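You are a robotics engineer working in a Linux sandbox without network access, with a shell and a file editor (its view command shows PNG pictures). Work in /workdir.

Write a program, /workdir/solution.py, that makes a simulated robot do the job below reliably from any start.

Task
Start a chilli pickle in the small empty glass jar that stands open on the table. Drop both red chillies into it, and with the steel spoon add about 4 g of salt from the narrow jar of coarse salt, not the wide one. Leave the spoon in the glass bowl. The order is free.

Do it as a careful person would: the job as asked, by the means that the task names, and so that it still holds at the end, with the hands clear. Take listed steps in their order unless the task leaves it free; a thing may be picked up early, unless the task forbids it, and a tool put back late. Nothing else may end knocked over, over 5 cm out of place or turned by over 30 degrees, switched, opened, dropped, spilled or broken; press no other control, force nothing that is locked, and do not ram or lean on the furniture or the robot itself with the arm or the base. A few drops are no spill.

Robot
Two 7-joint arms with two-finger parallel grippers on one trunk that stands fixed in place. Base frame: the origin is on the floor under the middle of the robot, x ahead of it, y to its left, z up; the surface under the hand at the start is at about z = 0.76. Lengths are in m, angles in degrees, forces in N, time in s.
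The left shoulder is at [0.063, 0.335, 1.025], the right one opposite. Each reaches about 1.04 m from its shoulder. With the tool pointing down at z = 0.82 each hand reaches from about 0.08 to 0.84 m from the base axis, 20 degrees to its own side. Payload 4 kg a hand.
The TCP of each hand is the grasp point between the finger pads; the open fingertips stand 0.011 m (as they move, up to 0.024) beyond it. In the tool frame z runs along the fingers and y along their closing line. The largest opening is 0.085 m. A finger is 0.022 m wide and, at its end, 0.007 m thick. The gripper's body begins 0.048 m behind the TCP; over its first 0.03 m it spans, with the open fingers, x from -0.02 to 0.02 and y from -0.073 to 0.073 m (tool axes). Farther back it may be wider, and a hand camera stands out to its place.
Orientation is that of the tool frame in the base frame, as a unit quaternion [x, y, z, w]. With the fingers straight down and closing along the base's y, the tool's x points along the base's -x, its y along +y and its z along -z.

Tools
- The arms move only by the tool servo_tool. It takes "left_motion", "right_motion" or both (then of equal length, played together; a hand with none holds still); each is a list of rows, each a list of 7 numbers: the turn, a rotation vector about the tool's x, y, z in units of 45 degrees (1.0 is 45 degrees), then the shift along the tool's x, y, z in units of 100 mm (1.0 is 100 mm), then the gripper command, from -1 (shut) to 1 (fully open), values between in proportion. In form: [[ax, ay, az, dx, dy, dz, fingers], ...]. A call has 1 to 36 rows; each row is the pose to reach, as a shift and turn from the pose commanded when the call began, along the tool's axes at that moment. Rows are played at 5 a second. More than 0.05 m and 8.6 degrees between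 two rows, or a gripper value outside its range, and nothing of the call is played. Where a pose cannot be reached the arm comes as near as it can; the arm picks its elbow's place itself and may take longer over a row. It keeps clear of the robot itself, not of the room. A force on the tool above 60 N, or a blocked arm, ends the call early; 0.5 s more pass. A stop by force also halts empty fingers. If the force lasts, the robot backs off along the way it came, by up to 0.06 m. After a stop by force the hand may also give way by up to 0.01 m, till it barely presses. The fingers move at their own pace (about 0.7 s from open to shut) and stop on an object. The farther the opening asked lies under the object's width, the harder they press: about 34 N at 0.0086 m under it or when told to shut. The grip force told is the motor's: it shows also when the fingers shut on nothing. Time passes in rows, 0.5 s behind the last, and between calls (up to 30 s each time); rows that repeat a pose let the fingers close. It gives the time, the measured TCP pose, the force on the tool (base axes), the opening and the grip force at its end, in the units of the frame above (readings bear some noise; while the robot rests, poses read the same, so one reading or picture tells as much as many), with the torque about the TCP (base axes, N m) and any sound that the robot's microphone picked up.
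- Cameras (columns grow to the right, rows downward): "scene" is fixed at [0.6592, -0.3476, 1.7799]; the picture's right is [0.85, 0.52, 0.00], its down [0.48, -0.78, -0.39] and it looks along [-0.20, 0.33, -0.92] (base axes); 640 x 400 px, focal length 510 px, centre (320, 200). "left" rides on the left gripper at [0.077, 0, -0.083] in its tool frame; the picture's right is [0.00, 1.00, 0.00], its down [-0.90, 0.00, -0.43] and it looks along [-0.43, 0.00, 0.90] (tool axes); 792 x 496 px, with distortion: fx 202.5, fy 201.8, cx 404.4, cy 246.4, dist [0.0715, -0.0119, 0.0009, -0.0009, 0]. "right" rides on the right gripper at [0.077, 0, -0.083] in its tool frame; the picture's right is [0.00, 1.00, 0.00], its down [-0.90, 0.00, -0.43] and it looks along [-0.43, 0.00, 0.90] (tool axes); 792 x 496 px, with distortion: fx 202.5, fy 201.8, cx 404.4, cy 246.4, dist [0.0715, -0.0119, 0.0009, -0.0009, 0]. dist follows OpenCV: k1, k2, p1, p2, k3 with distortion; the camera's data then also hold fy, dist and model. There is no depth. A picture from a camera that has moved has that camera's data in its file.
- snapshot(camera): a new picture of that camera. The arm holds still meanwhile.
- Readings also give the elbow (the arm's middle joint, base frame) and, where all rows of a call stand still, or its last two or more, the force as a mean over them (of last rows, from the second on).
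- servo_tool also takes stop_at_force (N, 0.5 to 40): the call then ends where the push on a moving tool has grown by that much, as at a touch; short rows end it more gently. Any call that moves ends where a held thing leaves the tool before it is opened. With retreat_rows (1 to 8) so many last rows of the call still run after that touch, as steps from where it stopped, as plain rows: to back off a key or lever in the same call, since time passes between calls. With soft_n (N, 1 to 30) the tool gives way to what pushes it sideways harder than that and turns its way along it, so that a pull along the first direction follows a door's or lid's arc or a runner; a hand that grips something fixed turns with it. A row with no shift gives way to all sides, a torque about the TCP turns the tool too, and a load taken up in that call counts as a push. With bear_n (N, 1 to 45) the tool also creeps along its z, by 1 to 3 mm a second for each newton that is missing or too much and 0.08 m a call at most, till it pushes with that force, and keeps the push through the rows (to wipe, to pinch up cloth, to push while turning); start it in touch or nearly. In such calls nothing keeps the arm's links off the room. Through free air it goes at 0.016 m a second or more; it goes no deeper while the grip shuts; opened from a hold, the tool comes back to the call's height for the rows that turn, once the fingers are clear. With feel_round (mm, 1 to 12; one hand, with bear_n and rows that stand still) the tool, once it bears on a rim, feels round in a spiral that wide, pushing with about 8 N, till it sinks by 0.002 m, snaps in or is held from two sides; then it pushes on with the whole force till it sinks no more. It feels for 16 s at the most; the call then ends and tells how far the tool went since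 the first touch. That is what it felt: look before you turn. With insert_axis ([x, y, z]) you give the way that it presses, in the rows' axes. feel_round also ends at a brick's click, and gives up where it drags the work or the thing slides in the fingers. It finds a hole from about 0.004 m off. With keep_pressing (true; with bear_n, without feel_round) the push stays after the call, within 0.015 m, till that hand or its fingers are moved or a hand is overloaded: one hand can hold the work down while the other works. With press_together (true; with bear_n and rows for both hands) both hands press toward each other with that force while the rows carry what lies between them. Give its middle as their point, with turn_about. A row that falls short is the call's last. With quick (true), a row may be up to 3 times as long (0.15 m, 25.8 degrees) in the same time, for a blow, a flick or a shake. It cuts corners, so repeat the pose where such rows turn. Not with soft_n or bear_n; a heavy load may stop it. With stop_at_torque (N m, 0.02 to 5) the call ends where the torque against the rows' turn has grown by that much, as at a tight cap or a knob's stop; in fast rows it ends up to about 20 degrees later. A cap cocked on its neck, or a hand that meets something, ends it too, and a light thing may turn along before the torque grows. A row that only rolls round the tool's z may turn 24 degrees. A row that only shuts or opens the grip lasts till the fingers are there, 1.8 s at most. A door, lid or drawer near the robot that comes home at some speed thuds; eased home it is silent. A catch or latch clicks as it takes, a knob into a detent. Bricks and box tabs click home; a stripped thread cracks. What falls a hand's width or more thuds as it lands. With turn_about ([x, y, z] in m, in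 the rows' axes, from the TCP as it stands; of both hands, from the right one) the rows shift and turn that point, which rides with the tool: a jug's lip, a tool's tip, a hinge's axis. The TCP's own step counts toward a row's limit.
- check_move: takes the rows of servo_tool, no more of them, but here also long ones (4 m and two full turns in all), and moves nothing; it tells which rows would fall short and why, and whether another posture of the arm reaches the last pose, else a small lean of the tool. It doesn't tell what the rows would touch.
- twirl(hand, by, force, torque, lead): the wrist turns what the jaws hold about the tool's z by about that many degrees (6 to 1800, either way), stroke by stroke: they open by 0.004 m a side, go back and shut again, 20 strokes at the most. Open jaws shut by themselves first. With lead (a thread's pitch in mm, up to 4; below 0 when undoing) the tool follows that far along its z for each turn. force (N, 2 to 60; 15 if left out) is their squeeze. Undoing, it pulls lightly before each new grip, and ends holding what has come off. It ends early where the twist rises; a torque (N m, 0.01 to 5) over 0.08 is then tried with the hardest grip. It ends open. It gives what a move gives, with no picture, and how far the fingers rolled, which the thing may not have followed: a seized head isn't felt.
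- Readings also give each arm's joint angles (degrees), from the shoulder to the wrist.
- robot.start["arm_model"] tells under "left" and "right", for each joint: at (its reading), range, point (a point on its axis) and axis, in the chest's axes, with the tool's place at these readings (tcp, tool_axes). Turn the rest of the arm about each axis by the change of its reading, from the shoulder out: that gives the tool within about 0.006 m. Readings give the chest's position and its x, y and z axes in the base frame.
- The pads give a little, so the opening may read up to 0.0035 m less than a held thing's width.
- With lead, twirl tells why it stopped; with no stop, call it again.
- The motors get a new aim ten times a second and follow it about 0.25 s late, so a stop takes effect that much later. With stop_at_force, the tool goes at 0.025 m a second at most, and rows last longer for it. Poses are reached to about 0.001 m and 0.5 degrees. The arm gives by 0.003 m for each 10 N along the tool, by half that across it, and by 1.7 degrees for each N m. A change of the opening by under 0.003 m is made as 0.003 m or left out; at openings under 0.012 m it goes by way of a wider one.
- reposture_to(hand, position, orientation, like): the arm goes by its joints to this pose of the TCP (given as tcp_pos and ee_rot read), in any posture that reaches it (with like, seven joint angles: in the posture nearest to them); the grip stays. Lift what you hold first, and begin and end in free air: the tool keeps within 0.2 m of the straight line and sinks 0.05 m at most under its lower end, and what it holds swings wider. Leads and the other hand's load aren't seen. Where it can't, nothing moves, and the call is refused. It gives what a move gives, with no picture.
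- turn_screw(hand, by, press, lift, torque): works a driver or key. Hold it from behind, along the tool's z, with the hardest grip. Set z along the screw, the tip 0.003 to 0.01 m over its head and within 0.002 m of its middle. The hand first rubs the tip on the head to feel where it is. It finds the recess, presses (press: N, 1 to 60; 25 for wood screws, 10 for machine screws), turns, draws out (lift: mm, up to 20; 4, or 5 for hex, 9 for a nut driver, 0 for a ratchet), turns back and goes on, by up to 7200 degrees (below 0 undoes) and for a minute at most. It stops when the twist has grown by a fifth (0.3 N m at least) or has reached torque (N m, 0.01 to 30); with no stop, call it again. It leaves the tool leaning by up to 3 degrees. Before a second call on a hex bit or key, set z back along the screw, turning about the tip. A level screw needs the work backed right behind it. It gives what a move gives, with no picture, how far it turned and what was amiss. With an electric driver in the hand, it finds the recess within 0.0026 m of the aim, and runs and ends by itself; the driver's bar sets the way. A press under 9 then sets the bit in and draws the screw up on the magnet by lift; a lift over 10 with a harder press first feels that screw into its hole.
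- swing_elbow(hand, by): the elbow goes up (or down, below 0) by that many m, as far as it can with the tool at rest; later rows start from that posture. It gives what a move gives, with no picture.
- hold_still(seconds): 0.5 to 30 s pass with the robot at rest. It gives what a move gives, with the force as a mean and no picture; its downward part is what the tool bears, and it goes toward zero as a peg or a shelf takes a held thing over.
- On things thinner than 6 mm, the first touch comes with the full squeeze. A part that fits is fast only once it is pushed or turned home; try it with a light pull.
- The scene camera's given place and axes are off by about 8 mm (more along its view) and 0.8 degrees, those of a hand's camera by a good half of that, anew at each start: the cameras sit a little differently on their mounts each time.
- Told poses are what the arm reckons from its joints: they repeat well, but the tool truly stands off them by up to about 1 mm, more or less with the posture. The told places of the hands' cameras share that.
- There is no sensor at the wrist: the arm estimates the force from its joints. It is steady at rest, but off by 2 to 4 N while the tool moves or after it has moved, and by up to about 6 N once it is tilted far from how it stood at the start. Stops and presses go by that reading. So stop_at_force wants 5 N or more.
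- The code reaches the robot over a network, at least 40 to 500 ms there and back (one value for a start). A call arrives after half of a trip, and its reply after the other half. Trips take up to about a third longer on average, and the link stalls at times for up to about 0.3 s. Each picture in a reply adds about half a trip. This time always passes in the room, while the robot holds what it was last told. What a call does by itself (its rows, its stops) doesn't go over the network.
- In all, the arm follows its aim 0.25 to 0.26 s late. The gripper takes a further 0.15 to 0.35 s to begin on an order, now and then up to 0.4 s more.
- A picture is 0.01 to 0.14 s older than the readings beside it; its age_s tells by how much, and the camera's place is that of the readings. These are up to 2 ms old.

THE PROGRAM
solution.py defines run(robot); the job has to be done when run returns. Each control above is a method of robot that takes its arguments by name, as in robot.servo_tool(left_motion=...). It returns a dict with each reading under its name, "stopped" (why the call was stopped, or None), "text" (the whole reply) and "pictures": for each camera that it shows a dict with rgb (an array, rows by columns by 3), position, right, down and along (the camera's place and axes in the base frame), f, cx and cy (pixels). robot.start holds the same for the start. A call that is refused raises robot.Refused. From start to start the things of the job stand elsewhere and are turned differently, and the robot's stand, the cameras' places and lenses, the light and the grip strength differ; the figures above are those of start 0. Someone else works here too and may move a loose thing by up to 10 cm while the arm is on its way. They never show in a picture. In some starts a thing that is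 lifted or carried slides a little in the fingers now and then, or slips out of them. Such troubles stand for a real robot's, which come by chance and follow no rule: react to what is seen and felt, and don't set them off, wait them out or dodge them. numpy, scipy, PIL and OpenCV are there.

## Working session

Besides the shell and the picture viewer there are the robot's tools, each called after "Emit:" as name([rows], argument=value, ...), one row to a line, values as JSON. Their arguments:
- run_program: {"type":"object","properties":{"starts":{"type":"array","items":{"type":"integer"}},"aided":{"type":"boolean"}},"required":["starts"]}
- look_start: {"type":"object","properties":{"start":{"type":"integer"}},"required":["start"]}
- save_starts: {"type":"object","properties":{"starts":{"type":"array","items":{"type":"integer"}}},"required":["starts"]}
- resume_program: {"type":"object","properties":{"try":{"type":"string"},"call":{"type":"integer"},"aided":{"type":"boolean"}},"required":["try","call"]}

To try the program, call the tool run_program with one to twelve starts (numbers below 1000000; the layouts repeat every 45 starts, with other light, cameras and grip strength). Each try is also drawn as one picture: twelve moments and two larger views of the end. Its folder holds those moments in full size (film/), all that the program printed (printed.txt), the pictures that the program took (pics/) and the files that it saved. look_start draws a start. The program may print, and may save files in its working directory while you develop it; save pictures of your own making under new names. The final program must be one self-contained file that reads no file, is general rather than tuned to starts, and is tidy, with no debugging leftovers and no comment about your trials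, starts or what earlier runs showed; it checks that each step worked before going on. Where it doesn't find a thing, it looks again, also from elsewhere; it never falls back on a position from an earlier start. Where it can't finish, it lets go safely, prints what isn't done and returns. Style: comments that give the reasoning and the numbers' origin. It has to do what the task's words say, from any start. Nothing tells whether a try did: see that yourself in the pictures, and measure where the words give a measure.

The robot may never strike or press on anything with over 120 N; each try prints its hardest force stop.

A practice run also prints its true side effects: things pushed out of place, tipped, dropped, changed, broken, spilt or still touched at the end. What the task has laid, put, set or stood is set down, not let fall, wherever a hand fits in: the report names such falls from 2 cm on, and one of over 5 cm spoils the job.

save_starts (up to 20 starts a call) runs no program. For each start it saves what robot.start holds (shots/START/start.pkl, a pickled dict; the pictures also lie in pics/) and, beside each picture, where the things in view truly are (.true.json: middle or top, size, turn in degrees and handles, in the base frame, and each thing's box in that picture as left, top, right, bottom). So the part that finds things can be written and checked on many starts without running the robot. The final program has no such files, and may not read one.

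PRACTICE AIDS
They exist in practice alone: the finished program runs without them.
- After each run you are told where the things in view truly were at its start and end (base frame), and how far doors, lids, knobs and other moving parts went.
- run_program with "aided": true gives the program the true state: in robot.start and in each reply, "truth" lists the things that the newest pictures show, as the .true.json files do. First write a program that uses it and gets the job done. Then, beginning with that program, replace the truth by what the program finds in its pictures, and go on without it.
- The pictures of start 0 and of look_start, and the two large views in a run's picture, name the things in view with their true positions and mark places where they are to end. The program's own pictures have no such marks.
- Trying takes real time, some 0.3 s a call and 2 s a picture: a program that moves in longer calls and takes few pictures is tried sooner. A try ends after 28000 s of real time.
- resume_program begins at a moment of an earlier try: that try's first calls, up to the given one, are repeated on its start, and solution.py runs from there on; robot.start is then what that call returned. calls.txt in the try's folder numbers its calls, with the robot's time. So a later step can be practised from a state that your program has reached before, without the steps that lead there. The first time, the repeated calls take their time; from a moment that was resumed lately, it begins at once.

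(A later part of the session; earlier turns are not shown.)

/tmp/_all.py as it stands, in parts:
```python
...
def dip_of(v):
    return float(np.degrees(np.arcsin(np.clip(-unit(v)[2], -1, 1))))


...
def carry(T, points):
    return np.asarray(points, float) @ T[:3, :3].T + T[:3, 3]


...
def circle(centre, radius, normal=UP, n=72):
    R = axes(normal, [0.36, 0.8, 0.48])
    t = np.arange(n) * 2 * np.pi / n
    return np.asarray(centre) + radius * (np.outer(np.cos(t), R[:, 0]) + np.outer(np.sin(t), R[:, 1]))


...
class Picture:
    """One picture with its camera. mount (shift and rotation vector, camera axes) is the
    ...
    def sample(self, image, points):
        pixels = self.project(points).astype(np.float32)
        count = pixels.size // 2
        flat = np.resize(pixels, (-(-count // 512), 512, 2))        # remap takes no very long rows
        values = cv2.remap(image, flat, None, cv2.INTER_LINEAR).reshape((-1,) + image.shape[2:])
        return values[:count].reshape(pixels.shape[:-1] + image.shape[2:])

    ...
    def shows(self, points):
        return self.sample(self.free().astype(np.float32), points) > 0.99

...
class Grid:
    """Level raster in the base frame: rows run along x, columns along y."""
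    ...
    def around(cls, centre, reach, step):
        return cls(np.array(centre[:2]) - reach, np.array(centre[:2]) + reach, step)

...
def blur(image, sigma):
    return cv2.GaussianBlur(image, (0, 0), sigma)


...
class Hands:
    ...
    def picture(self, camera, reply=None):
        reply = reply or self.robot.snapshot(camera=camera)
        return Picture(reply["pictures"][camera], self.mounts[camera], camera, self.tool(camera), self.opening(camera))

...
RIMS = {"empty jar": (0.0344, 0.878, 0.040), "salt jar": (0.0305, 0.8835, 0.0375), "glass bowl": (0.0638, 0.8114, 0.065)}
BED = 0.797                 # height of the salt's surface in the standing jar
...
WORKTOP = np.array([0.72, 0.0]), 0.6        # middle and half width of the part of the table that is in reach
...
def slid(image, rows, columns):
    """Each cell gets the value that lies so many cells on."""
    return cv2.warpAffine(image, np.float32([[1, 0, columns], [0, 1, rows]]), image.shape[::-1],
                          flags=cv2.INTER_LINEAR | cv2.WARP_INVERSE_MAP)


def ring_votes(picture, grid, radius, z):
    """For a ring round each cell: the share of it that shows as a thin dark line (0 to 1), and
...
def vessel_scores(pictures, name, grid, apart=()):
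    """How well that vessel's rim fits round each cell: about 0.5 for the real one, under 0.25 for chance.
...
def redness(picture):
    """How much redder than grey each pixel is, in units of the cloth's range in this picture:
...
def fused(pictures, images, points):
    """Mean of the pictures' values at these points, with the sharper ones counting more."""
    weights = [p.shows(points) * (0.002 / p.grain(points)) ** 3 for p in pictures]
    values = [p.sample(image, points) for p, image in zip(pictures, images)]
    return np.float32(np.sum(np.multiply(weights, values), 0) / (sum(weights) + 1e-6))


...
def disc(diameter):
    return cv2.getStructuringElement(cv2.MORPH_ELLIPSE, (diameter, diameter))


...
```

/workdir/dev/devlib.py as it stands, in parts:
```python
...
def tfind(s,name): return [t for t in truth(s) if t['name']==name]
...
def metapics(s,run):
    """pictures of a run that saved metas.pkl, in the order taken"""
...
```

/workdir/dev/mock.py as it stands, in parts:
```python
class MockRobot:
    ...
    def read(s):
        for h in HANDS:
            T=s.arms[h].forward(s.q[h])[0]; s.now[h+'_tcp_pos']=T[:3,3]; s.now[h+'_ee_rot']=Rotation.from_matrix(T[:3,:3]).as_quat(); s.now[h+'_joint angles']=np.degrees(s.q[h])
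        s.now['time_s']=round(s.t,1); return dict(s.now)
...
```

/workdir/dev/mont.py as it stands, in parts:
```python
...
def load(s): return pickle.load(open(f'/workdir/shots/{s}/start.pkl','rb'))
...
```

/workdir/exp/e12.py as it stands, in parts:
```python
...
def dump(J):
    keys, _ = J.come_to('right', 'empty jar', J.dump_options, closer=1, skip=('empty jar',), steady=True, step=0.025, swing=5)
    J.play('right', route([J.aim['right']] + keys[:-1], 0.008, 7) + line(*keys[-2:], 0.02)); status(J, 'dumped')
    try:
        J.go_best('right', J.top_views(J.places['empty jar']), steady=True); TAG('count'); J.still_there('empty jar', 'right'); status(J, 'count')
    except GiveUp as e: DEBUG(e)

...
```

View /workdir/view/a.png

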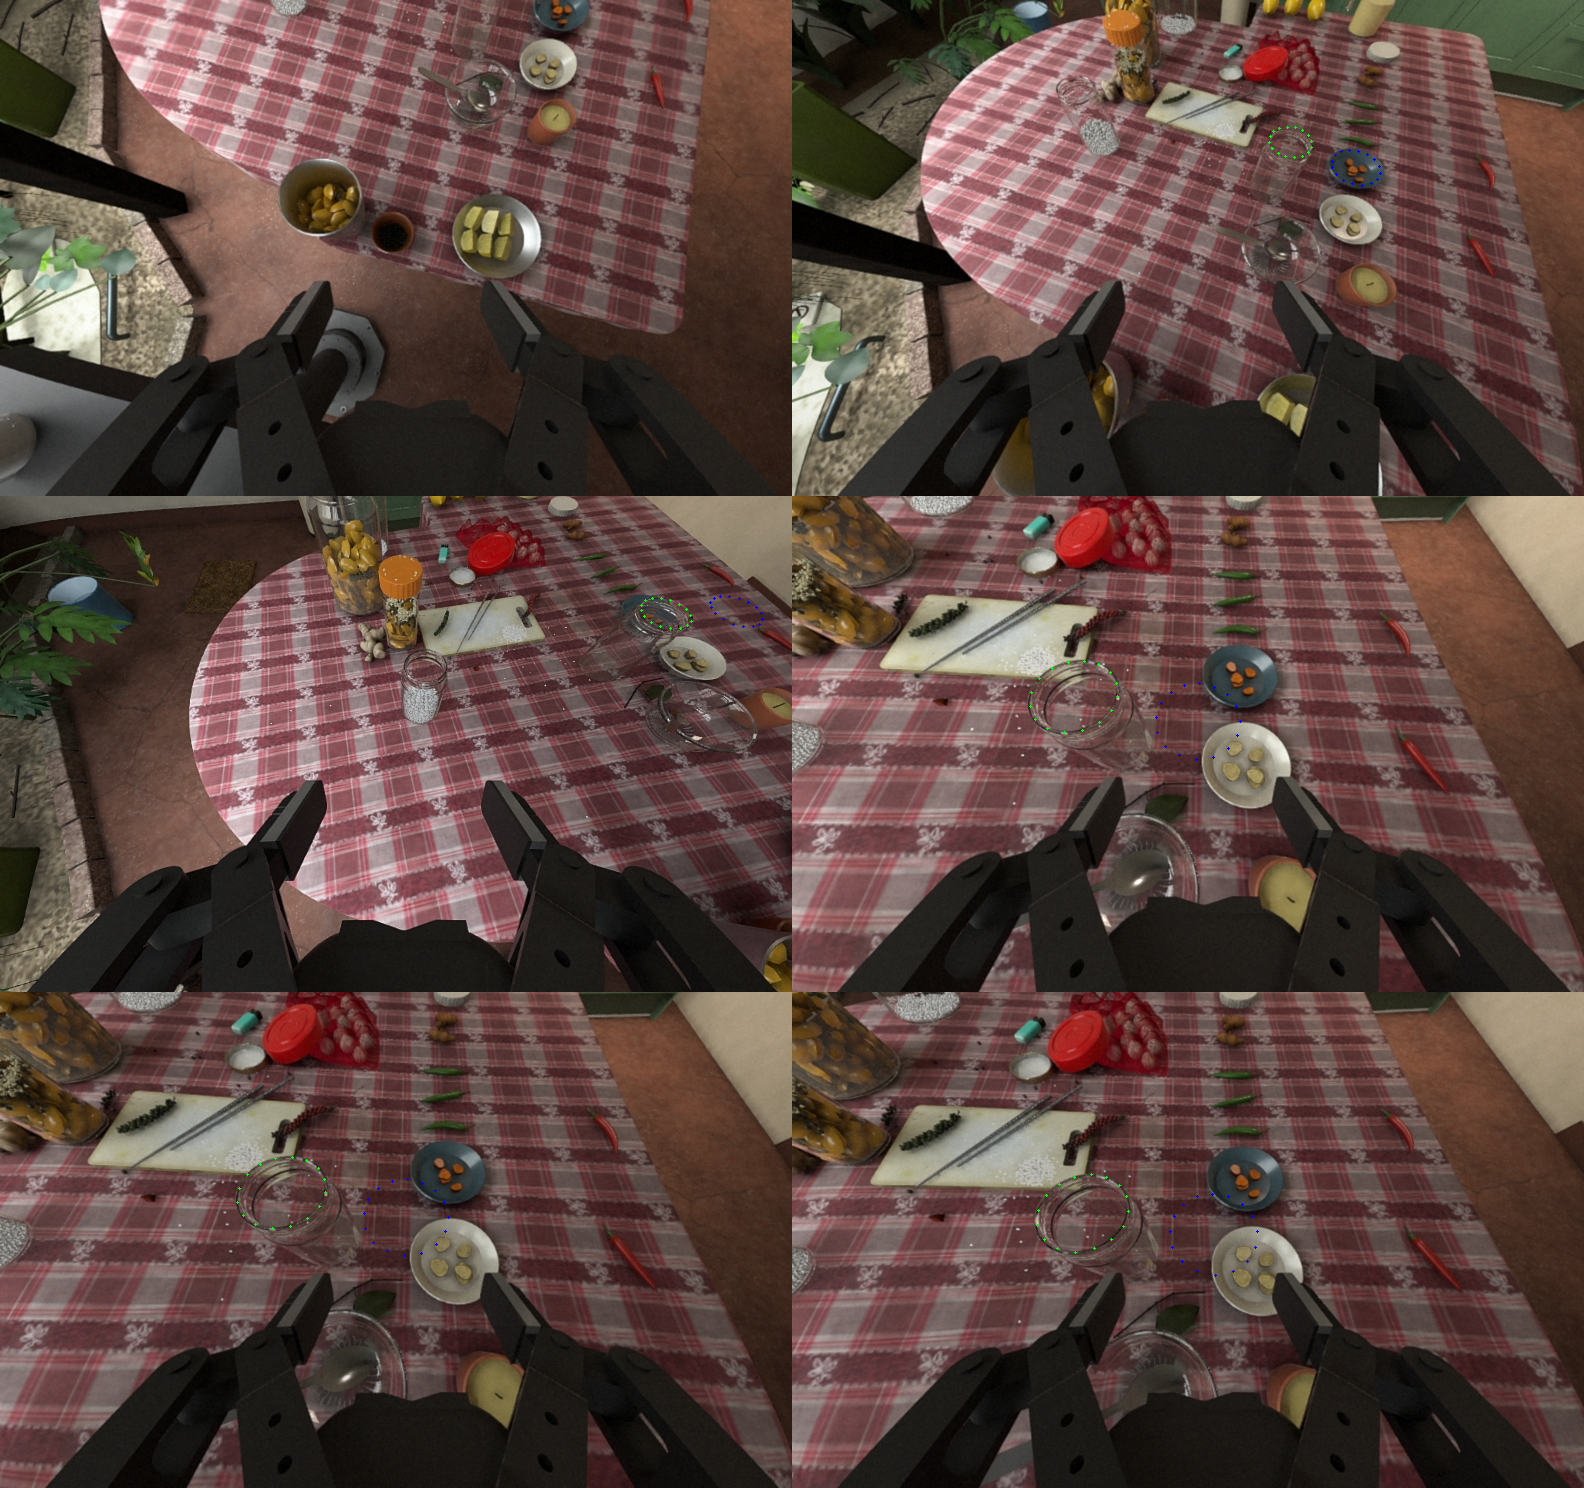

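View /workdir/runs/027_start16/pics/000_scene.png

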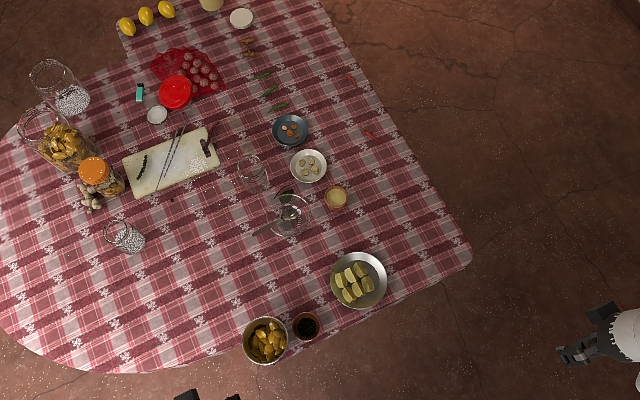

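```bash
cd /workdir; ls -d runs/*/metas.pkl | sed 's/runs.//; s/.metas.pkl//' | tr '\n' ' '; cat > dev/mk_surv.py <<'E'
exec(open('/workdir/dev/devlib.py').read())
import re
out={}
for d in sorted(glob.glob('/workdir/runs/*/metas.pkl'))[::-1]:
    run,s=re.search(r'(\d+)_start(\d+)',d).groups(); s=int(s)
    if s in out: continue
    try: P=metapics(s,run)
    except Exception as e: print(d,e); continue
    if len(P)<7 or not any('survey' in p.m['chain'] for p in P[:6]): print('skip',d); continue
    out[s]=(run,P[:6])
print({s:r for s,(r,_) in sorted(out.items())})
pickle.dump({s:r for s,(r,_) in out.items()},open('/workdir/dev/surv_runs.pkl','wb'))
E
python3 dev/mk_surv.py
```

```text
012_start3 012_start5 012_start7 012_start8 013_start0 013_start10 013_start18 013_start2 014_start0 014_start10 014_start18 014_start2 015_start11 015_start12 015_start5 015_start8 016_start11 016_start12 016_start5 016_start8 017_start11 017_start12 017_start5 017_start8 018_start13 018_start14 018_start17 018_start19 019_start12 019_start20 019_start21 019_start22 020_start23 020_start24 020_start26 020_start27 021_start0 021_start18 021_start21 021_start28 021_start29 021_start4 021_start47 021_start6 022_start18 022_start23 022_start4 022_start5 023_start20 023_start23 023_start47 023_start5 024_start13 024_start17 024_start18 024_start20 024_start23 024_start4 024_start47 024_start5 025_start18 025_start20 025_start21 025_start23 025_start28 025_start29 025_start4 025_start5 026_start0 026_start10 026_start13 026_start2 026_start3 026_start6 026_start7 026_start9 027_start1 027_start16 027_start18 027_start2 027_start25 027_start3 027_start7 027_start8 {0: '026', 1: '027', 2: '027', 3: '027', 4: '025', 5: '025', 6: '026', 7: '027', 8: '027', 9: '026', 10: '026', 11: '017', 12: '019',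 13: '026', 14: '018', 16: '027', 17: '024', 18: '027', 19: '018', 20: '025', 21: '025', 22: '019', 23: '025', 24: '020', 25: '027', 26: '020', 27: '020', 28: '025', 29: '025', 47: '024'}
```

```bash
cd /workdir; cat > dev/sv.py <<'E'
exec(open('/workdir/dev/devlib.py').read())
R=pickle.load(open('/workdir/dev/surv_runs.pkl','rb'))
def opaque(picture, grid, radius, z):
    """share of ring where inside is not cloth but outside is"""
    points=grid.points(z)
    red=picture.sample(redness(picture),points)
    k=int(round(0.006/grid.step))|1
    cloth=np.float32(np.clip((cv2.dilate(blur(red,0.001/grid.step),disc(k))+0.1)/0.3,0,1))
    tot=np.zeros(grid.shape,np.float32)
    for c,s,_ in circle((0,0,0),1,n=24).astype(np.float32):
        tot+=slid(cloth,c*(radius+0.012)/grid.step,s*(radius+0.012)/grid.step)-slid(cloth,c*(radius-0.008)/grid.step,s*(radius-0.008)/grid.step)
    return tot/24
res={}
for s,run in sorted(R.items()):
    P=metapics(s,run)[:6]; line_=f'{s:3d}'
    for name in ('empty jar','glass bowl','salt jar'):
        t=tfind(s%45,name)
        if not t: line_+=' | none'; continue
        c=np.array(t[0]['centre'])
        grid=Grid.around(WORKTOP[0],WORKTOP[1]+0.05,0.002)
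        V=np.array([ring_votes(p,grid,*RIMS[name][:2]) for p in P])
        O=np.array([opaque(p,grid,*RIMS[name][:2]) for p in P])
        pts=grid.points(0)[...,:2]
        near=np.linalg.norm(pts-c[:2],axis=-1)<0.006; far=(np.linalg.norm(pts-c[:2],axis=-1)>0.03)&(np.abs(pts-WORKTOP[0]).max(-1)<=0.6)
        if name!='salt jar':
            for o in ('salt jar','glass bowl'):
                if o!=name and tfind(s%45,o): far&=np.linalg.norm(pts-tfind(s%45,o)[0]['centre'][:2],axis=-1)>0.06
        mul=1
        if name=='salt jar':
            white=np.clip((0.5-fused(P,[redness(p) for p in P],grid.points(BED)))/0.3,0,1); mul=0.4+0.6*blur(white,0.01/grid.step)
        v,w=V[:,0],V[:,1]
        S={'now':v.sum(0)/(w.sum(0)+0.25)*mul}
        S['loo']=np.min([(v.sum(0)-v[k])/(w.sum(0)-w[k]+0.25) for k in range(len(P))],0)*mul
        S['opq']=(v-np.clip(O,0,1)*w).sum(0)/(w.sum(0)+0.25)*mul
        for k,sc in S.items(): res.setdefault((name,k),[]).append((sc[near].max(),sc[far].max()))
        line_+=' | '+'  '.join('%.2f/%.2f'%res[name,k][-1] for k in S)
    print(line_,flush=True)
for k,v in res.items():
    v=np.array(v); print(k,'true min %.2f med %.2f; false max %.2f med %.2f; min ratio %.2f'%(v[:,0].min(),np.median(v[:,0]),v[:,1].max(),np.median(v[:,1]),(v[:,0]/v[:,1]).min()))
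E
time python3 dev/sv.py
```

```text
  0 | 0.54/0.37  0.42/0.05  0.54/0.37 | 0.50/0.17  0.43/0.08  0.41/0.14 | 0.57/0.32  0.52/0.07  0.55/0.32
  1 | 0.53/0.36  0.48/0.10  0.51/0.36 | 0.49/0.17  0.45/0.06  0.41/0.16 | 0.54/0.31  0.33/0.03  0.31/0.31
  2 | 0.65/0.26  0.58/0.08  0.65/0.22 | 0.55/0.21  0.49/0.04  0.48/0.21 | 0.58/0.14  0.27/0.04  0.58/0.12
  3 | 0.54/0.34  0.47/0.06  0.52/0.34 | 0.45/0.13  0.39/0.05  0.36/0.13 | 0.59/0.26  0.45/0.04  0.58/0.26
  4 | 0.56/0.32  0.48/0.06  0.56/0.31 | 0.48/0.09  0.39/0.03  0.46/0.08 | 0.38/0.32  -0.02/0.05  0.38/0.32
  5 | 0.54/0.31  0.42/0.05  0.53/0.30 | 0.45/0.18  0.38/0.03  0.33/0.18 | 0.55/0.30  0.39/0.02  0.33/0.29
  6 | 0.58/0.17  0.48/0.06  0.57/0.12 | 0.55/0.19  0.50/0.06  0.46/0.19 | 0.55/0.24  0.30/0.05  0.55/0.22
  7 | 0.56/0.33  0.38/0.05  0.56/0.32 | 0.52/0.18  0.46/0.06  0.43/0.17 | 0.39/0.25  0.08/0.02  0.35/0.24
  8 | 0.53/0.35  0.48/0.06  0.52/0.35 | 0.55/0.15  0.45/0.05  0.51/0.15 | 0.56/0.27  0.40/0.03  0.56/0.26
  9 | 0.54/0.18  0.42/0.07  0.54/0.18 | 0.41/0.13  0.36/0.02  0.33/0.11 | 0.34/0.22  0.05/0.09  0.33/0.08
 10 | 0.45/0.20  0.39/0.08  0.44/0.19 | 0.40/0.15  0.33/0.07  0.36/0.15 | 0.42/0.20  0.30/0.03  0.42/0.12
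 11 | 0.58/0.20  0.47/0.12  0.58/0.15 | 0.46/0.15  0.39/0.05  0.39/0.15 | 0.44/0.23  0.26/0.03  0.43/0.10
 12 | 0.53/0.35  0.47/0.09  0.53/0.34 | 0.52/0.18  0.45/0.08  0.48/0.18 | 0.47/0.24  -0.01/0.12  0.47/0.24
 13 | 0.52/0.17  0.43/0.04  0.52/0.16 | 0.49/0.18  0.43/0.04  0.41/0.18 | 0.54/0.21  0.30/0.04  0.34/0.18
 14 | 0.50/0.34  0.45/0.06  0.48/0.34 | 0.48/0.21  0.43/0.06  0.39/0.21 | 0.53/0.33  0.36/0.09  0.52/0.33
 16 | 0.25/0.35  0.06/0.03  0.24/0.20 | 0.34/0.12  0.25/0.02  0.29/0.11 | 0.47/0.23  0.17/0.03  0.47/0.21
 17 | 0.40/0.36  0.18/0.15  0.39/0.35 | 0.27/0.12  0.12/0.05  0.19/0.10 | 0.60/0.30  0.37/0.04  0.52/0.29
 18 | 0.52/0.25  0.22/0.05  0.43/0.24 | 0.58/0.15  0.52/0.03  0.45/0.15 | 0.25/0.22  0.02/0.03  0.24/0.20
 19 | 0.58/0.23  0.52/0.07  0.58/0.17 | 0.41/0.21  0.34/0.07  0.32/0.21 | 0.49/0.17  0.31/0.04  0.39/0.09
 20 | 0.52/0.25  0.43/0.04  0.50/0.14 | 0.51/0.14  0.47/0.05  0.49/0.12 | 0.46/0.19  0.14/0.04  0.46/0.10
 21 | 0.60/0.36  0.49/0.06  0.59/0.36 | 0.47/0.19  0.43/0.05  0.45/0.18 | 0.51/0.27  0.32/0.03  0.44/0.26
 22 | 0.61/0.26  0.55/0.06  0.59/0.17 | 0.46/0.16  0.41/0.04  0.35/0.14 | 0.49/0.15  0.24/0.04  0.49/0.10
 23 | 0.56/0.29  0.50/0.12  0.54/0.25 | 0.48/0.22  0.44/0.07  0.42/0.19 | 0.48/0.16  0.03/0.06  0.48/0.13
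 24 | 0.52/0.26  0.36/0.05  0.52/0.26 | 0.49/0.14  0.43/0.06  0.38/0.14 | 0.58/0.23  0.37/0.04  0.56/0.23
 25 | 0.41/0.39  0.30/0.06  0.34/0.16 | 0.50/0.14  0.40/0.04  0.41/0.14 | 0.63/0.24  0.38/0.03  0.48/0.11
 26 | 0.50/0.34  0.40/0.05  0.50/0.34 | 0.36/0.15  0.29/0.08  0.30/0.15 | 0.29/0.23  0.19/0.02  0.29/0.23
 27 | 0.53/0.17  0.42/0.07  0.49/0.17 | 0.39/0.16  0.35/0.05  0.29/0.15 | 0.35/0.17  0.17/0.06  0.33/0.11
 28 | 0.54/0.21  0.50/0.06  0.51/0.20 | 0.46/0.18  0.39/0.04  0.37/0.18 | 0.51/0.25  -0.02/0.10  0.51/0.23
 29 | 0.51/0.23  0.37/0.06  0.51/0.23 | 0.52/0.17  0.42/0.10  0.48/0.12 | 0.53/0.28  0.18/0.08  0.44/0.28
 47 | 0.36/0.34  0.22/0.06  0.35/0.30 | 0.40/0.23  0.31/0.06  0.36/0.22 | 0.25/0.27  0.12/0.02  0.24/0.21
('empty jar', 'now') true min 0.25 med 0.53; false max 0.39 med 0.30; min ratio 0.71
('empty jar', 'loo') true min 0.06 med 0.43; false max 0.15 med 0.06; min ratio 1.21
('empty jar', 'opq') true min 0.24 med 0.52; false max 0.37 med 0.24; min ratio 1.12
('glass bowl', 'now') true min 0.27 med 0.48; false max 0.23 med 0.16; min ratio 1.78
('glass bowl', 'loo') true min 0.12 med 0.42; false max 0.10 med 0.05; min ratio 2.29
('glass bowl', 'opq') true min 0.19 med 0.40; false max 0.22 med 0.15; min ratio 1.52
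('salt jar', 'now') true min 0.25 med 0.50; false max 0.33 med 0.24; min ratio 0.92
('salt jar', 'loo') true min -0.02 med 0.27; false max 0.12 med 0.04; min ratio -0.32
('salt jar', 'opq') true min 0.24 med 0.45; false max 0.33 med 0.22; min ratio 1.02
real	4m43.782s
user	5m35.333s
sys	0m25.731s
```

```bash
cd /workdir; cat > dev/sv2.py <<'E'
exec(open('/workdir/dev/devlib.py').read())
import re
data=[]
for d in sorted(glob.glob('/workdir/runs/02[0157]_*/metas.pkl')):
    run,s=re.search(r'(\d+)_start(\d+)',d).groups(); s=int(s)
    P=metapics(s,run); last=None
    for p in P[6:]:
        if not {'still_there','find_again','look_into_jar','search_closely'}&set(p.m['chain']): continue
        for name in RIMS:
            t=[t for t in p.m['truth'] or [] if t['name']==name]
            if not t or name not in p.m['places']: continue
            c=np.array([*t[0]['centre'][:2],RIMS[name][1]])
            if t[0]['centre'][2]>0.83 or np.linalg.norm(c-p.eye)>0.33: continue
            if min(p.m['places'],key=lambda n:np.linalg.norm(p.m['places'][n]-p.eye-0.15*p.told[:3,2]))!=name: continue
            if last is not None and np.linalg.norm(last-p.eye)<0.005: continue
            p.cover=[(*carry(p.tool,b[:3]),b[3]) for b in p.m['load'][p.name]]
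            if p.shows(circle(c,RIMS[name][0])).mean()<0.5: continue
            last=p.eye; data.append((run,s,p.k,name,c,p)); 
for *_,p in data: p.m=dict(chain=p.m['chain'],places=p.m['places'])
print(len(data))
pickle.dump([(r,s,k,n,c,p.__dict__) for r,s,k,n,c,p in data],open('/tmp/checks.pkl','wb'))
E
time python3 dev/sv2.py; ls -la /tmp/checks.pkl; free -g
```

```text
778
-rw-r--r-- 1 agent agent 917717564 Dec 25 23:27 /tmp/checks.pkl
               total        used        free      shared  buff/cache   available
Mem:               3           0           1           0           1           3
Swap:              0           0           0
real	0m30.196s
user	0m27.075s
sys	0m2.905s
```

```bash
cd /workdir; cat > dev/sv3.py <<'E'
exec(open('/workdir/dev/devlib.py').read())
D=pickle.load(open('/tmp/checks.pkl','rb'))
def opq(picture, grid, radius, z, red):
    points=grid.points(z)
    red=picture.sample(red,points)
    cloth=np.float32(np.clip((cv2.dilate(blur(red,0.001/grid.step),disc(int(0.006/grid.step)|1))+0.1)/0.3,0,1))
    ring=lambda r: sum(slid(cloth,c*r/grid.step,s*r/grid.step) for c,s,_ in circle((0,0,0),1,n=24).astype(np.float32))/24
    return ring(radius+0.012),ring(radius-0.008)
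out=[]
for run,s,k,name,c,d in D:
    p=Picture.__new__(Picture); p.__dict__=d
    grid=Grid.around(c,0.2,0.002); pts=grid.points(0)[...,:2]; away=np.linalg.norm(pts-c[:2],axis=-1)
    sc=vessel_scores([p],name,grid,[v for n,v in p.m['places'].items() if n!=name])
    o,i=opq(p,grid,*RIMS[name][:2],redness(p))
    near=away<0.005; far=(away>0.03)&(away<0.15)
    a=np.unravel_index(np.argmax(sc*near),sc.shape); b=np.unravel_index(np.argmax(sc*far),sc.shape)
    sc2=sc-np.clip(o-i-0.25,0,1)
    out.append((run,s,k,name,dip_of(c-p.eye),sc[a],o[a],i[a],sc[b],o[b],i[b],(sc2*near).max(),(sc2*far).max(),away[b]))
pickle.dump(out,open('/tmp/sv3.pkl','wb'))
for name in RIMS:
    X=[r for r in out if r[3]==name]; A=np.array([r[4:] for r in X])
    print(name,len(X),'true pct',np.percentile(A[:,1],[1,5,25,50]).round(2),'o-i',np.percentile(A[:,2]-A[:,3],[50,90,99,100]).round(2),'i',np.percentile(A[:,3],[0,1,5,25]).round(2),'false',np.percentile(A[:,4],[50,90,99,100]).round(2),'false2',np.percentile(A[:,8],[50,90,99,100]).round(2))
    for r in sorted(X,key=lambda r:-r[8])[:25]: print('   ',r[:3],np.round(r[4:],2))
E
time python3 dev/sv3.py
```

```text
empty jar 497 true pct [0.09 0.33 0.46 0.54] o-i [-0.03  0.02  0.11  0.33] i [0.25 0.48 0.79 0.94] false [0.25 0.42 0.62 0.68] false2 [0.24 0.35 0.42 0.56]
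    ('021', 4, 46) [57.13  0.68  0.68  1.    0.68  0.95  0.07  0.68  0.2   0.09]
    ('021', 47, 37) [55.69  0.63  0.97  1.    0.65  1.    0.09  0.63  0.25  0.12]
    ('027', 16, 95) [79.88  0.54  0.99  1.    0.65  0.96  0.18  0.54  0.28  0.13]
    ('027', 16, 78) [61.67  0.6   0.88  1.    0.64  0.96  0.22  0.6   0.28  0.13]
    ('021', 4, 49) [63.97  0.67  0.99  0.98  0.63  0.9   0.11  0.67  0.19  0.14]
    ('027', 2, 70) [56.65  0.53  0.88  1.    0.62  0.8   0.09  0.53  0.24  0.12]
    ('020', 24, 52) [65.37  0.58  0.99  0.96  0.61  0.93  0.15  0.58  0.34  0.15]
    ('020', 24, 38) [56.56  0.61  0.75  0.95  0.6   0.65  0.    0.61  0.34  0.12]
    ('021', 21, 40) [57.1   0.51  0.81  1.    0.6   0.79  0.12  0.51  0.29  0.12]
    ('020', 24, 42) [55.5   0.16  0.85  0.99  0.59  0.65  0.    0.16  0.33  0.11]
    ('025', 21, 39) [56.95  0.52  0.83  1.    0.58  0.8   0.13  0.52  0.33  0.12]
    ('020', 24, 46) [56.53  0.57  0.74  1.    0.58  0.64  0.    0.57  0.34  0.11]
    ('021', 4, 52) [77.05  0.46  0.81  0.86  0.57  0.78  0.05  0.46  0.29  0.12]
    ('027', 3, 50) [63.09  0.56  0.77  0.83  0.56  0.48  0.79  0.56  0.56  0.14]
    ('021', 21, 36) [57.05  0.46  0.82  1.    0.55  0.79  0.13  0.46  0.33  0.12]
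    ('020', 26, 53) [76.33  0.54  0.93  0.92  0.55  0.65  0.02  0.54  0.36  0.1 ]
    ('021', 4, 48) [66.94  0.58  0.92  0.99  0.55  0.82  0.01  0.58  0.37  0.13]
    ('021', 28, 80) [56.67  0.63  0.88  1.    0.55  0.79  0.46  0.63  0.47  0.1 ]
    ('020', 27, 76) [78.58  0.49  0.87  0.96  0.54  0.71  0.05  0.49  0.38  0.09]
    ('027', 8, 74) [58.31  0.66  0.97  1.    0.54  0.83  0.2   0.66  0.42  0.1 ]
    ('021', 21, 44) [65.29  0.65  1.    1.    0.54  0.97  0.2   0.65  0.31  0.15]
    ('025', 21, 35) [56.84  0.55  0.82  1.    0.54  0.81  0.13  0.55  0.3   0.12]
    ('027', 3, 55) [64.98  0.5   1.    1.    0.53  0.92  0.2   0.5   0.21  0.14]
    ('027', 3, 9) [67.51  0.55  1.    1.    0.52  0.91  0.    0.55  0.25  0.12]
    ('025', 21, 76) [65.24  0.65  1.    0.98  0.52  0.96  0.2   0.65  0.36  0.15]
salt jar 163 true pct [0.09 0.39 0.52 0.57] o-i [-0.03  0.23  0.34  0.41] i [0.45 0.49 0.59 0.75] false [0.2  0.28 0.32 0.36] false2 [0.2  0.28 0.32 0.36]
    ('025', 5, 67) [35.82  0.55  0.95  0.99  0.36  0.56  0.66  0.55  0.36  0.13]
    ('027', 18, 90) [39.72  0.57  0.7   0.99  0.32  0.33  0.58  0.57  0.32  0.14]
    ('025', 5, 84) [45.64  0.63  0.86  0.99  0.32  0.76  0.59  0.63  0.32  0.14]
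    ('027', 18, 83) [39.07  0.51  0.7   0.98  0.32  0.31  0.57  0.51  0.32  0.14]
    ('025', 18, 37) [46.61  0.67  0.82  0.99  0.31  0.49  0.38  0.67  0.31  0.14]
    ('025', 5, 66) [42.02  0.62  0.9   0.99  0.31  0.81  0.6   0.62  0.31  0.14]
    ('027', 18, 45) [39.03  0.55  0.77  0.99  0.31  0.35  0.59  0.55  0.31  0.14]
    ('025', 21, 15) [46.95  0.61  0.8   0.94  0.3   0.72  0.48  0.61  0.3   0.14]
    ('020', 23, 90) [77.9   0.7   0.97  0.7   0.3   0.83  0.67  0.68  0.3   0.12]
    ('025', 18, 39) [32.28  0.43  0.86  0.94  0.3   0.36  0.48  0.43  0.3   0.14]
    ('021', 18, 15) [62.71  0.64  0.97  0.76  0.3   0.57  0.51  0.64  0.3   0.09]
    ('021', 18, 13) [33.8   0.45  0.83  0.99  0.29  0.33  0.51  0.45  0.29  0.14]
    ('025', 18, 33) [33.02  0.38  0.8   0.96  0.28  0.34  0.49  0.38  0.28  0.14]
    ('020', 23, 91) [79.03  0.61  0.96  0.68  0.28  0.78  0.66  0.58  0.28  0.12]
    ('027', 7, 24) [42.48  0.58  0.74  0.9   0.28  0.99  1.    0.58  0.28  0.13]
    ('020', 27, 73) [73.01  0.63  0.78  0.58  0.28  0.35  0.37  0.63  0.28  0.11]
    ('025', 21, 30) [46.8   0.6   0.77  0.85  0.28  0.7   0.38  0.6   0.27  0.15]
    ('020', 23, 13) [50.6   0.52  0.85  0.92  0.28  0.74  0.53  0.52  0.28  0.13]
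    ('025', 4, 38) [41.68  0.6   0.69  0.9   0.27  0.53  0.46  0.6   0.27  0.14]
    ('025', 18, 53) [32.98  0.43  0.8   0.98  0.27  0.34  0.56  0.43  0.27  0.14]
    ('025', 23, 38) [42.76  0.43  0.8   0.97  0.26  0.63  0.58  0.43  0.26  0.13]
    ('027', 25, 33) [39.25  0.61  0.88  0.98  0.26  0.57  0.39  0.61  0.26  0.12]
    ('021', 18, 14) [53.68  0.61  0.88  0.83  0.26  0.4   0.3   0.61  0.26  0.07]
    ('025', 23, 39) [36.37  0.36  0.69  0.96  0.26  0.63  0.48  0.36  0.26  0.11]
    ('027', 7, 56) [43.26  0.54  0.73  0.88  0.25  0.98  1.    0.54  0.25  0.13]
glass bowl 118 true pct [0.35 0.4  0.47 0.52] o-i [0.03 0.11 0.14 0.14] i [0.78 0.79 0.83 0.87] false [0.1  0.24 0.33 0.35] false2 [0.1  0.24 0.33 0.35]
    ('021', 29, 6) [82.83  0.53  0.99  0.9   0.35  0.58  0.98  0.53  0.35  0.15]
    ('025', 29, 19) [82.89  0.52  0.98  0.9   0.34  0.56  0.99  0.52  0.34  0.15]
    ('027', 8, 12) [80.57  0.61  0.99  0.92  0.32  0.65  0.96  0.61  0.32  0.15]
    ('025', 5, 63) [81.09  0.5   0.98  0.88  0.3   0.46  0.98  0.5   0.3   0.15]
    ('020', 27, 6) [81.39  0.43  0.92  0.81  0.28  0.38  0.69  0.43  0.28  0.15]
    ('020', 26, 6) [80.97  0.46  0.99  0.9   0.28  0.54  0.77  0.46  0.28  0.14]
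    ('021', 28, 6) [82.01  0.5   1.    0.91  0.27  0.55  0.98  0.5   0.27  0.15]
    ('021', 4, 6) [82.17  0.52  0.96  0.83  0.27  0.47  0.88  0.52  0.27  0.15]
    ('025', 4, 21) [82.04  0.52  0.97  0.84  0.27  0.45  0.9   0.52  0.27  0.15]
    ('025', 21, 12) [82.06  0.53  0.95  0.85  0.26  0.44  0.8   0.53  0.26  0.15]
    ('025', 28, 17) [82.21  0.49  1.    0.92  0.25  0.54  0.97  0.49  0.25  0.15]
    ('021', 21, 6) [82.01  0.56  0.96  0.84  0.24  0.44  0.8   0.56  0.24  0.15]
    ('020', 23, 6) [80.69  0.52  1.    0.93  0.24  0.61  0.95  0.52  0.24  0.15]
    ('027', 3, 16) [82.92  0.4   0.94  0.84  0.23  0.54  0.82  0.4   0.23  0.14]
    ('027', 7, 21) [80.37  0.45  0.93  0.83  0.23  0.68  0.98  0.45  0.23  0.14]
    ('021', 0, 6) [82.18  0.48  0.95  0.83  0.22  0.4   0.6   0.48  0.22  0.15]
    ('020', 24, 6) [80.88  0.55  0.96  0.84  0.22  0.46  0.89  0.55  0.22  0.15]
    ('025', 23, 35) [80.8   0.55  1.    0.93  0.2   0.58  0.95  0.55  0.2   0.15]
    ('021', 4, 32) [53.17  0.51  0.78  0.85  0.2   0.4   0.46  0.51  0.2   0.15]
    ('025', 18, 28) [83.1   0.5   0.95  0.86  0.2   0.71  0.77  0.5   0.2   0.15]
    ('025', 20, 19) [82.94  0.56  0.99  0.91  0.2   0.54  0.9   0.56  0.2   0.15]
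    ('025', 18, 29) [81.84  0.49  0.91  0.88  0.19  0.62  0.61  0.49  0.19  0.13]
    ('027', 18, 40) [88.79  0.51  0.93  0.88  0.18  0.85  0.85  0.51  0.18  0.13]
    ('021', 18, 8) [88.63  0.52  0.94  0.88  0.17  0.72  0.86  0.52  0.17  0.13]
    ('025', 18, 26) [87.52  0.53  0.93  0.88  0.16  0.49  0.45  0.53  0.16  0.13]
real	0m47.511s
user	0m43.780s
sys	0m3.800s
```

```bash
cd /workdir; awk '$1>46 && $1<92' runs/027_start25/moves.txt | cut -c1-330; grep -n "MISHAP\|BARRED\|STEP\|SALT\|counted\|SOMEONE" runs/027_start18/log.txt | cut -c1-200
```

```text
46.5 servo_tool ['take_by_neck', 'stand_on_clean_cloth', 'clear_footing'] ('right', 6, [0.9893, -0.0165, 0.8844], [22, 80, 29, 17, -37, 30, 10], 0.0853, [0.9, -0.6, 1.0]) None ["right joints allow a turn about the tool's z of: [190.0, -170.0]"]
49.0 servo_tool ['fingers', 'grasp', 'take_by_neck'] ('right', 1, [0.9891, -0.0166, 0.8847], [22, 80, 29, 17, -37, 30, 10], 0.0704, [1.0, -0.7, 0.4]) None ["right joints allow a turn about the tool's z of: [190.0, -170.0]"]
50.1 servo_tool ['stand_on_clean_cloth', 'clear_footing', 'insist'] ('right', 2, [0.9877, -0.017, 0.8867], [22, 80, 29, 16, -36, 32, 9], 0.0704, [0.1, -0.8, -0.6]) None ["right joints allow a turn about the tool's z of: [180.0, -170.0]"]
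51.1 hold_still ['stand_on_clean_cloth', 'clear_footing', 'insist'] ('left', 0, [0.7804, 0.2499, 1.0198], [-1, 32, -8, 87, -9, 13, 16], 0.0853, [1.0, 2.2, 1.3]) ('right', 0, [0.988, -0.0167, 0.8886], [22, 80, 29, 16, -36, 32, 9], 0.0704, [0.1, 0.0, -0.6]) None []
52.2 hold_still ['stand_on_clean_cloth', 'clear_footing', 'insist'] ('left', 0, [0.7804, 0.2499, 1.0198], [-1, 32, -8, 87, -9, 13, 16], 0.0853, [1.1, 2.2, 1.4]) ('right', 0, [0.988, -0.0167, 0.8884], [22, 80, 29, 16, -36, 32, 9], 0.0704, [0.1, -0.2, -0.7]) None []
53.7 hold_still ['feel', 'stand_on_clean_cloth', 'clear_footing'] ('left', 0, [0.7804, 0.2498, 1.0198], [-1, 32, -8, 87, -9, 13, 16], 0.0853, [1.1, 2.0, 1.2]) ('right', 0, [0.9879, -0.0167, 0.8882], [22, 80, 29, 16, -36, 32, 9], 0.0704, [0.5, 0.0, -0.6]) None []
54.7 servo_tool ['stand_on_clean_cloth', 'clear_footing', 'insist'] ('right', 2, [0.9894, -0.0164, 0.8895], [22, 80, 29, 16, -36, 32, 9], 0.0704, [-0.3, -0.1, -1.5]) None ["right joints allow a turn about the tool's z of: [180.0, -170.0]"]
55.8 hold_still ['stand_on_clean_cloth', 'clear_footing', 'insist'] ('left', 0, [0.7804, 0.2498, 1.0198], [-1, 32, -8, 87, -9, 13, 16], 0.0853, [1.0, 2.2, 1.1]) ('right', 0, [0.9893, -0.0161, 0.8892], [22, 80, 29, 16, -36, 32, 9], 0.0704, [-0.1, -0.1, -1.4]) None []
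57.9 servo_tool ['fingers', 'release', 'stand_on_clean_cloth'] ('right', 1, [0.9896, -0.0161, 0.8967], [22, 80, 30, 14, -36, 33, 8], 0.0849, [0.8, -0.7, 0.4]) None ["right joints allow a turn about the tool's z of: [190.0, -170.0]"]
59.0 hold_still ['fingers', 'release', 'stand_on_clean_cloth'] ('left', 0, [0.7804, 0.2499, 1.0198], [-1, 32, -8, 87, -9, 13, 16], 0.0853, [1.2, 1.5, 1.2]) ('right', 0, [0.9896, -0.0161, 0.8968], [22, 80, 30, 14, -36, 33, 8], 0.0849, [0.9, -0.9, 0.2]) None []
60.9 servo_tool ['stand_on_clean_cloth', 'clear_footing', 'insist'] ('right', 6, [0.9653, -0.0232, 1.0042], [24, 68, 28, 25, -35, 36, 11], 0.0849, [-0.4, -1.3, 0.9]) None ["right joints allow a turn about the tool's z of: [190.0, -170.0]"]
62.5 servo_tool ['reach', 'go_best', 'come_to'] ('right', 3, [0.9231, -0.037, 0.9164], [24, 62, 15, 53, -43, 13, 32], 0.0849, [0.9, -1.9, 1.0]) None ["right joints allow a turn about the tool's z of: [220.0, -220.0]"]
64.9 servo_tool ['look_down_on', 'clear_footing', 'insist'] ('right', 2, [0.9602, 0.0176, 0.9169], [29, 74, 33, 28, -40, 27, 10], 0.0849, [0.1, -1.5, 0.7]) None ["right joints allow a turn about the tool's z of: [190.0, -190.0]"]
66.9 servo_tool ['look_down_on', 'clear_footing', 'insist'] ('right', 3, [0.991, -0.0767, 0.9166], [19, 73, 24, 28, -42, 27, 23], 0.0849, [0.9, -2.3, 0.3]) None ["right joints allow a turn about the tool's z of: [200.0, -170.0]"]
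68.7 servo_tool ['look_down_on', 'clear_footing', 'insist'] ('right', 2, [0.9851, -0.0269, 0.9174], [23, 76, 30, 22, -39, 30, 12], 0.0849, [1.0, -0.9, 1.5]) None ["right joints allow a turn about the tool's z of: [190.0, -170.0]"]
71.7 servo_tool ['reach', 'go_best', 'come_to'] ('right', 2, [0.9718, -0.035, 0.9711], [24, 69, 32, 28, -42, 32, 15], 0.0849, [1.9, -2.2, -1.9]) None ["right joints allow a turn about the tool's z of: [190.0, -180.0]"]
73.5 servo_tool ['come_to', 'take_by_neck', 'stand_on_clean_cloth'] ('right', 4, [1.0008, -0.0432, 0.9054], [20, 81, 35, 12, -40, 35, 7], 0.0849, [1.6, -1.1, 1.6]) None ["right joints allow a turn about the tool's z of: [180.0, -170.0]"]
75.7 servo_tool ['take_by_neck', 'stand_on_clean_cloth', 'clear_footing'] ('right', 7, [1.0027, -0.0473, 0.8867], [20, 82, 34, 13, -40, 32, 8], 0.0849, [0.3, -1.7, 1.5]) None ["right joints allow a turn about the tool's z of: [180.0, -170.0]"]
76.6 servo_tool ['take_by_neck', 'stand_on_clean_cloth', 'clear_footing'] ('right', 1, [1.0051, -0.0517, 0.8849], [19, 83, 34, 11, -40, 33, 7], 0.0849, [-0.1, -1.4, 1.1]) None ["right joints allow a turn about the tool's z of: [180.0, -170.0]"]
78.2 servo_tool ['fingers', 'grasp', 'take_by_neck'] ('right', 1, [1.0052, -0.0522, 0.8864], [19, 82, 34, 12, -40, 33, 8], 0.0716, [0.0, -1.1, 2.7]) None ["right joints allow a turn about the tool's z of: [180.0, -170.0]"]
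79.3 servo_tool ['stand_on_clean_cloth', 'clear_footing', 'insist'] ('right', 2, [1.0033, -0.0532, 0.8892], [19, 83, 35, 9, -39, 36, 6], 0.0716, [1.1, -1.4, -1.8]) None ["right joints allow a turn about the tool's z of: [180.0, -170.0]"]
80.4 hold_still ['stand_on_clean_cloth', 'clear_footing', 'insist'] ('left', 0, [0.7802, 0.2498, 1.0199], [-1, 32, -8, 87, -9, 13, 16], 0.0853, [1.1, 1.0, 1.6]) ('right', 0, [1.0035, -0.0526, 0.8874], [19, 83, 35, 9, -39, 36, 6], 0.0716, [0.8, -1.2, -1.6]) None []
82.0 hold_still ['feel', 'stand_on_clean_cloth', 'clear_footing'] ('left', 0, [0.7802, 0.2498, 1.0199], [-1, 32, -8, 87, -9, 13, 16], 0.0853, [1.1, 1.0, 1.5]) ('right', 0, [1.0034, -0.0526, 0.887], [19, 83, 35, 9, -39, 36, 6], 0.0716, [1.1, -1.3, -1.2]) None []
82.8 servo_tool ['stand_on_clean_cloth', 'clear_footing', 'insist'] ('right', 1, [1.0037, -0.0526, 0.8876], [19, 82, 35, 10, -39, 35, 6], 0.0716, [0.5, -0.6, -0.8]) None ["right joints allow a turn about the tool's z of: [180.0, -170.0]"]
83.8 hold_still ['stand_on_clean_cloth', 'clear_footing', 'insist'] ('left', 0, [0.7802, 0.2498, 1.0199], [-1, 32, -8, 87, -9, 13, 16], 0.0853, [1.1, 1.0, 1.6]) ('right', 0, [1.0035, -0.0521, 0.8878], [19, 82, 35, 10, -39, 35, 6], 0.0716, [0.6, -0.6, -1.7]) None []
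85.9 servo_tool ['fingers', 'release', 'stand_on_clean_cloth'] ('right', 1, [1.0043, -0.0511, 0.8987], [19, 82, 34, 11, -40, 34, 7], 0.0853, [1.6, -1.3, 1.2]) None ["right joints allow a turn about the tool's z of: [180.0, -170.0]"]
87.0 hold_still ['fingers', 'release', 'stand_on_clean_cloth'] ('left', 0, [0.7801, 0.2498, 1.0199], [-1, 32, -8, 87, -9, 13, 16], 0.0853, [0.7, 1.2, 1.6]) ('right', 0, [1.0042, -0.0513, 0.8986], [19, 82, 34, 11, -40, 34, 7], 0.0853, [1.7, -1.2, 1.3]) None []
88.9 servo_tool ['stand_on_clean_cloth', 'clear_footing', 'insist'] ('right', 6, [0.9811, -0.0582, 1.0052], [21, 69, 32, 21, -38, 38, 11], 0.0853, [1.3, -0.3, 0.3]) None ["right joints allow a turn about the tool's z of: [190.0, -170.0]"]
90.7 servo_tool ['reach', 'go_best', 'come_to'] ('right', 3, [0.938, -0.0698, 0.9155], [23, 63, 18, 51, -46, 15, 33], 0.0853, [0.7, -1.6, 0.9]) None ["right joints allow a turn about the tool's z of: [220.0, -220.0]"]
14:STEP look over the table 15.9 None
70:STEP stand the pickle jar on clean cloth 116.3 None
106:   BARRED right the right hand has no clear way to the place None
107:   BARRED right the right hand has no clear way to the place None
124:   SALT load 2.72 spooned 2.72 total 2.72 264.0
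146:   BARRED right the right hand has no level way to the place None
147:   BARRED right the right hand has no level way to the place None
148:MISHAP the right hand has no level way to the place 295.2 None [array([0.75 , 0.216, 1.009]), array([ 0.624, -0.107,  1.033])]
149:   BARRED right the right hand has no level way to the place None
150:   BARRED right the right hand has no level way to the place None
151:MISHAP the right hand has no level way to the place 299.0 None [array([0.75 , 0.216, 1.009]), array([ 0.624, -0.107,  1.033])]
152:   BARRED right the right hand has no level way to the place None
153:   BARRED right the right hand has no level way to the place None
154:MISHAP the right hand has no level way to the place 302.7 None [array([0.75 , 0.216, 1.009]), array([ 0.624, -0.107,  1.033])]
155:STEP add the salt 302.7 the right hand has no level way to the place
165:STEP put the salt jar back 327.7 None
174:STEP leave the spoon in the glass bowl 347.3 None
175:STEP keep the pickle jar still 347.3 None
202:STEP drop both red chillies in 405.2 None
209:STEP leave the salt jar in its place 414.3 None
216:STEP leave the pickle jar in its place 426.0 None
284:   BARRED right the right hand has no level way to the place None
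290:   SALT load 1.07 spooned 3.79 total 3.79 576.9
291:STEP add the salt 576.9 None
302:STEP put the salt jar back 612.5 None
311:STEP leave the spoon in the glass bowl 631.6 None
312:STEP keep the pickle jar still 631.6 None
313:STEP drop both red chillies in 631.6 None
320:STEP leave the salt jar in its place 640.0 None
327:STEP leave the pickle jar in its place 647.5 None
328:STEP clear the hands 648.9 None
```

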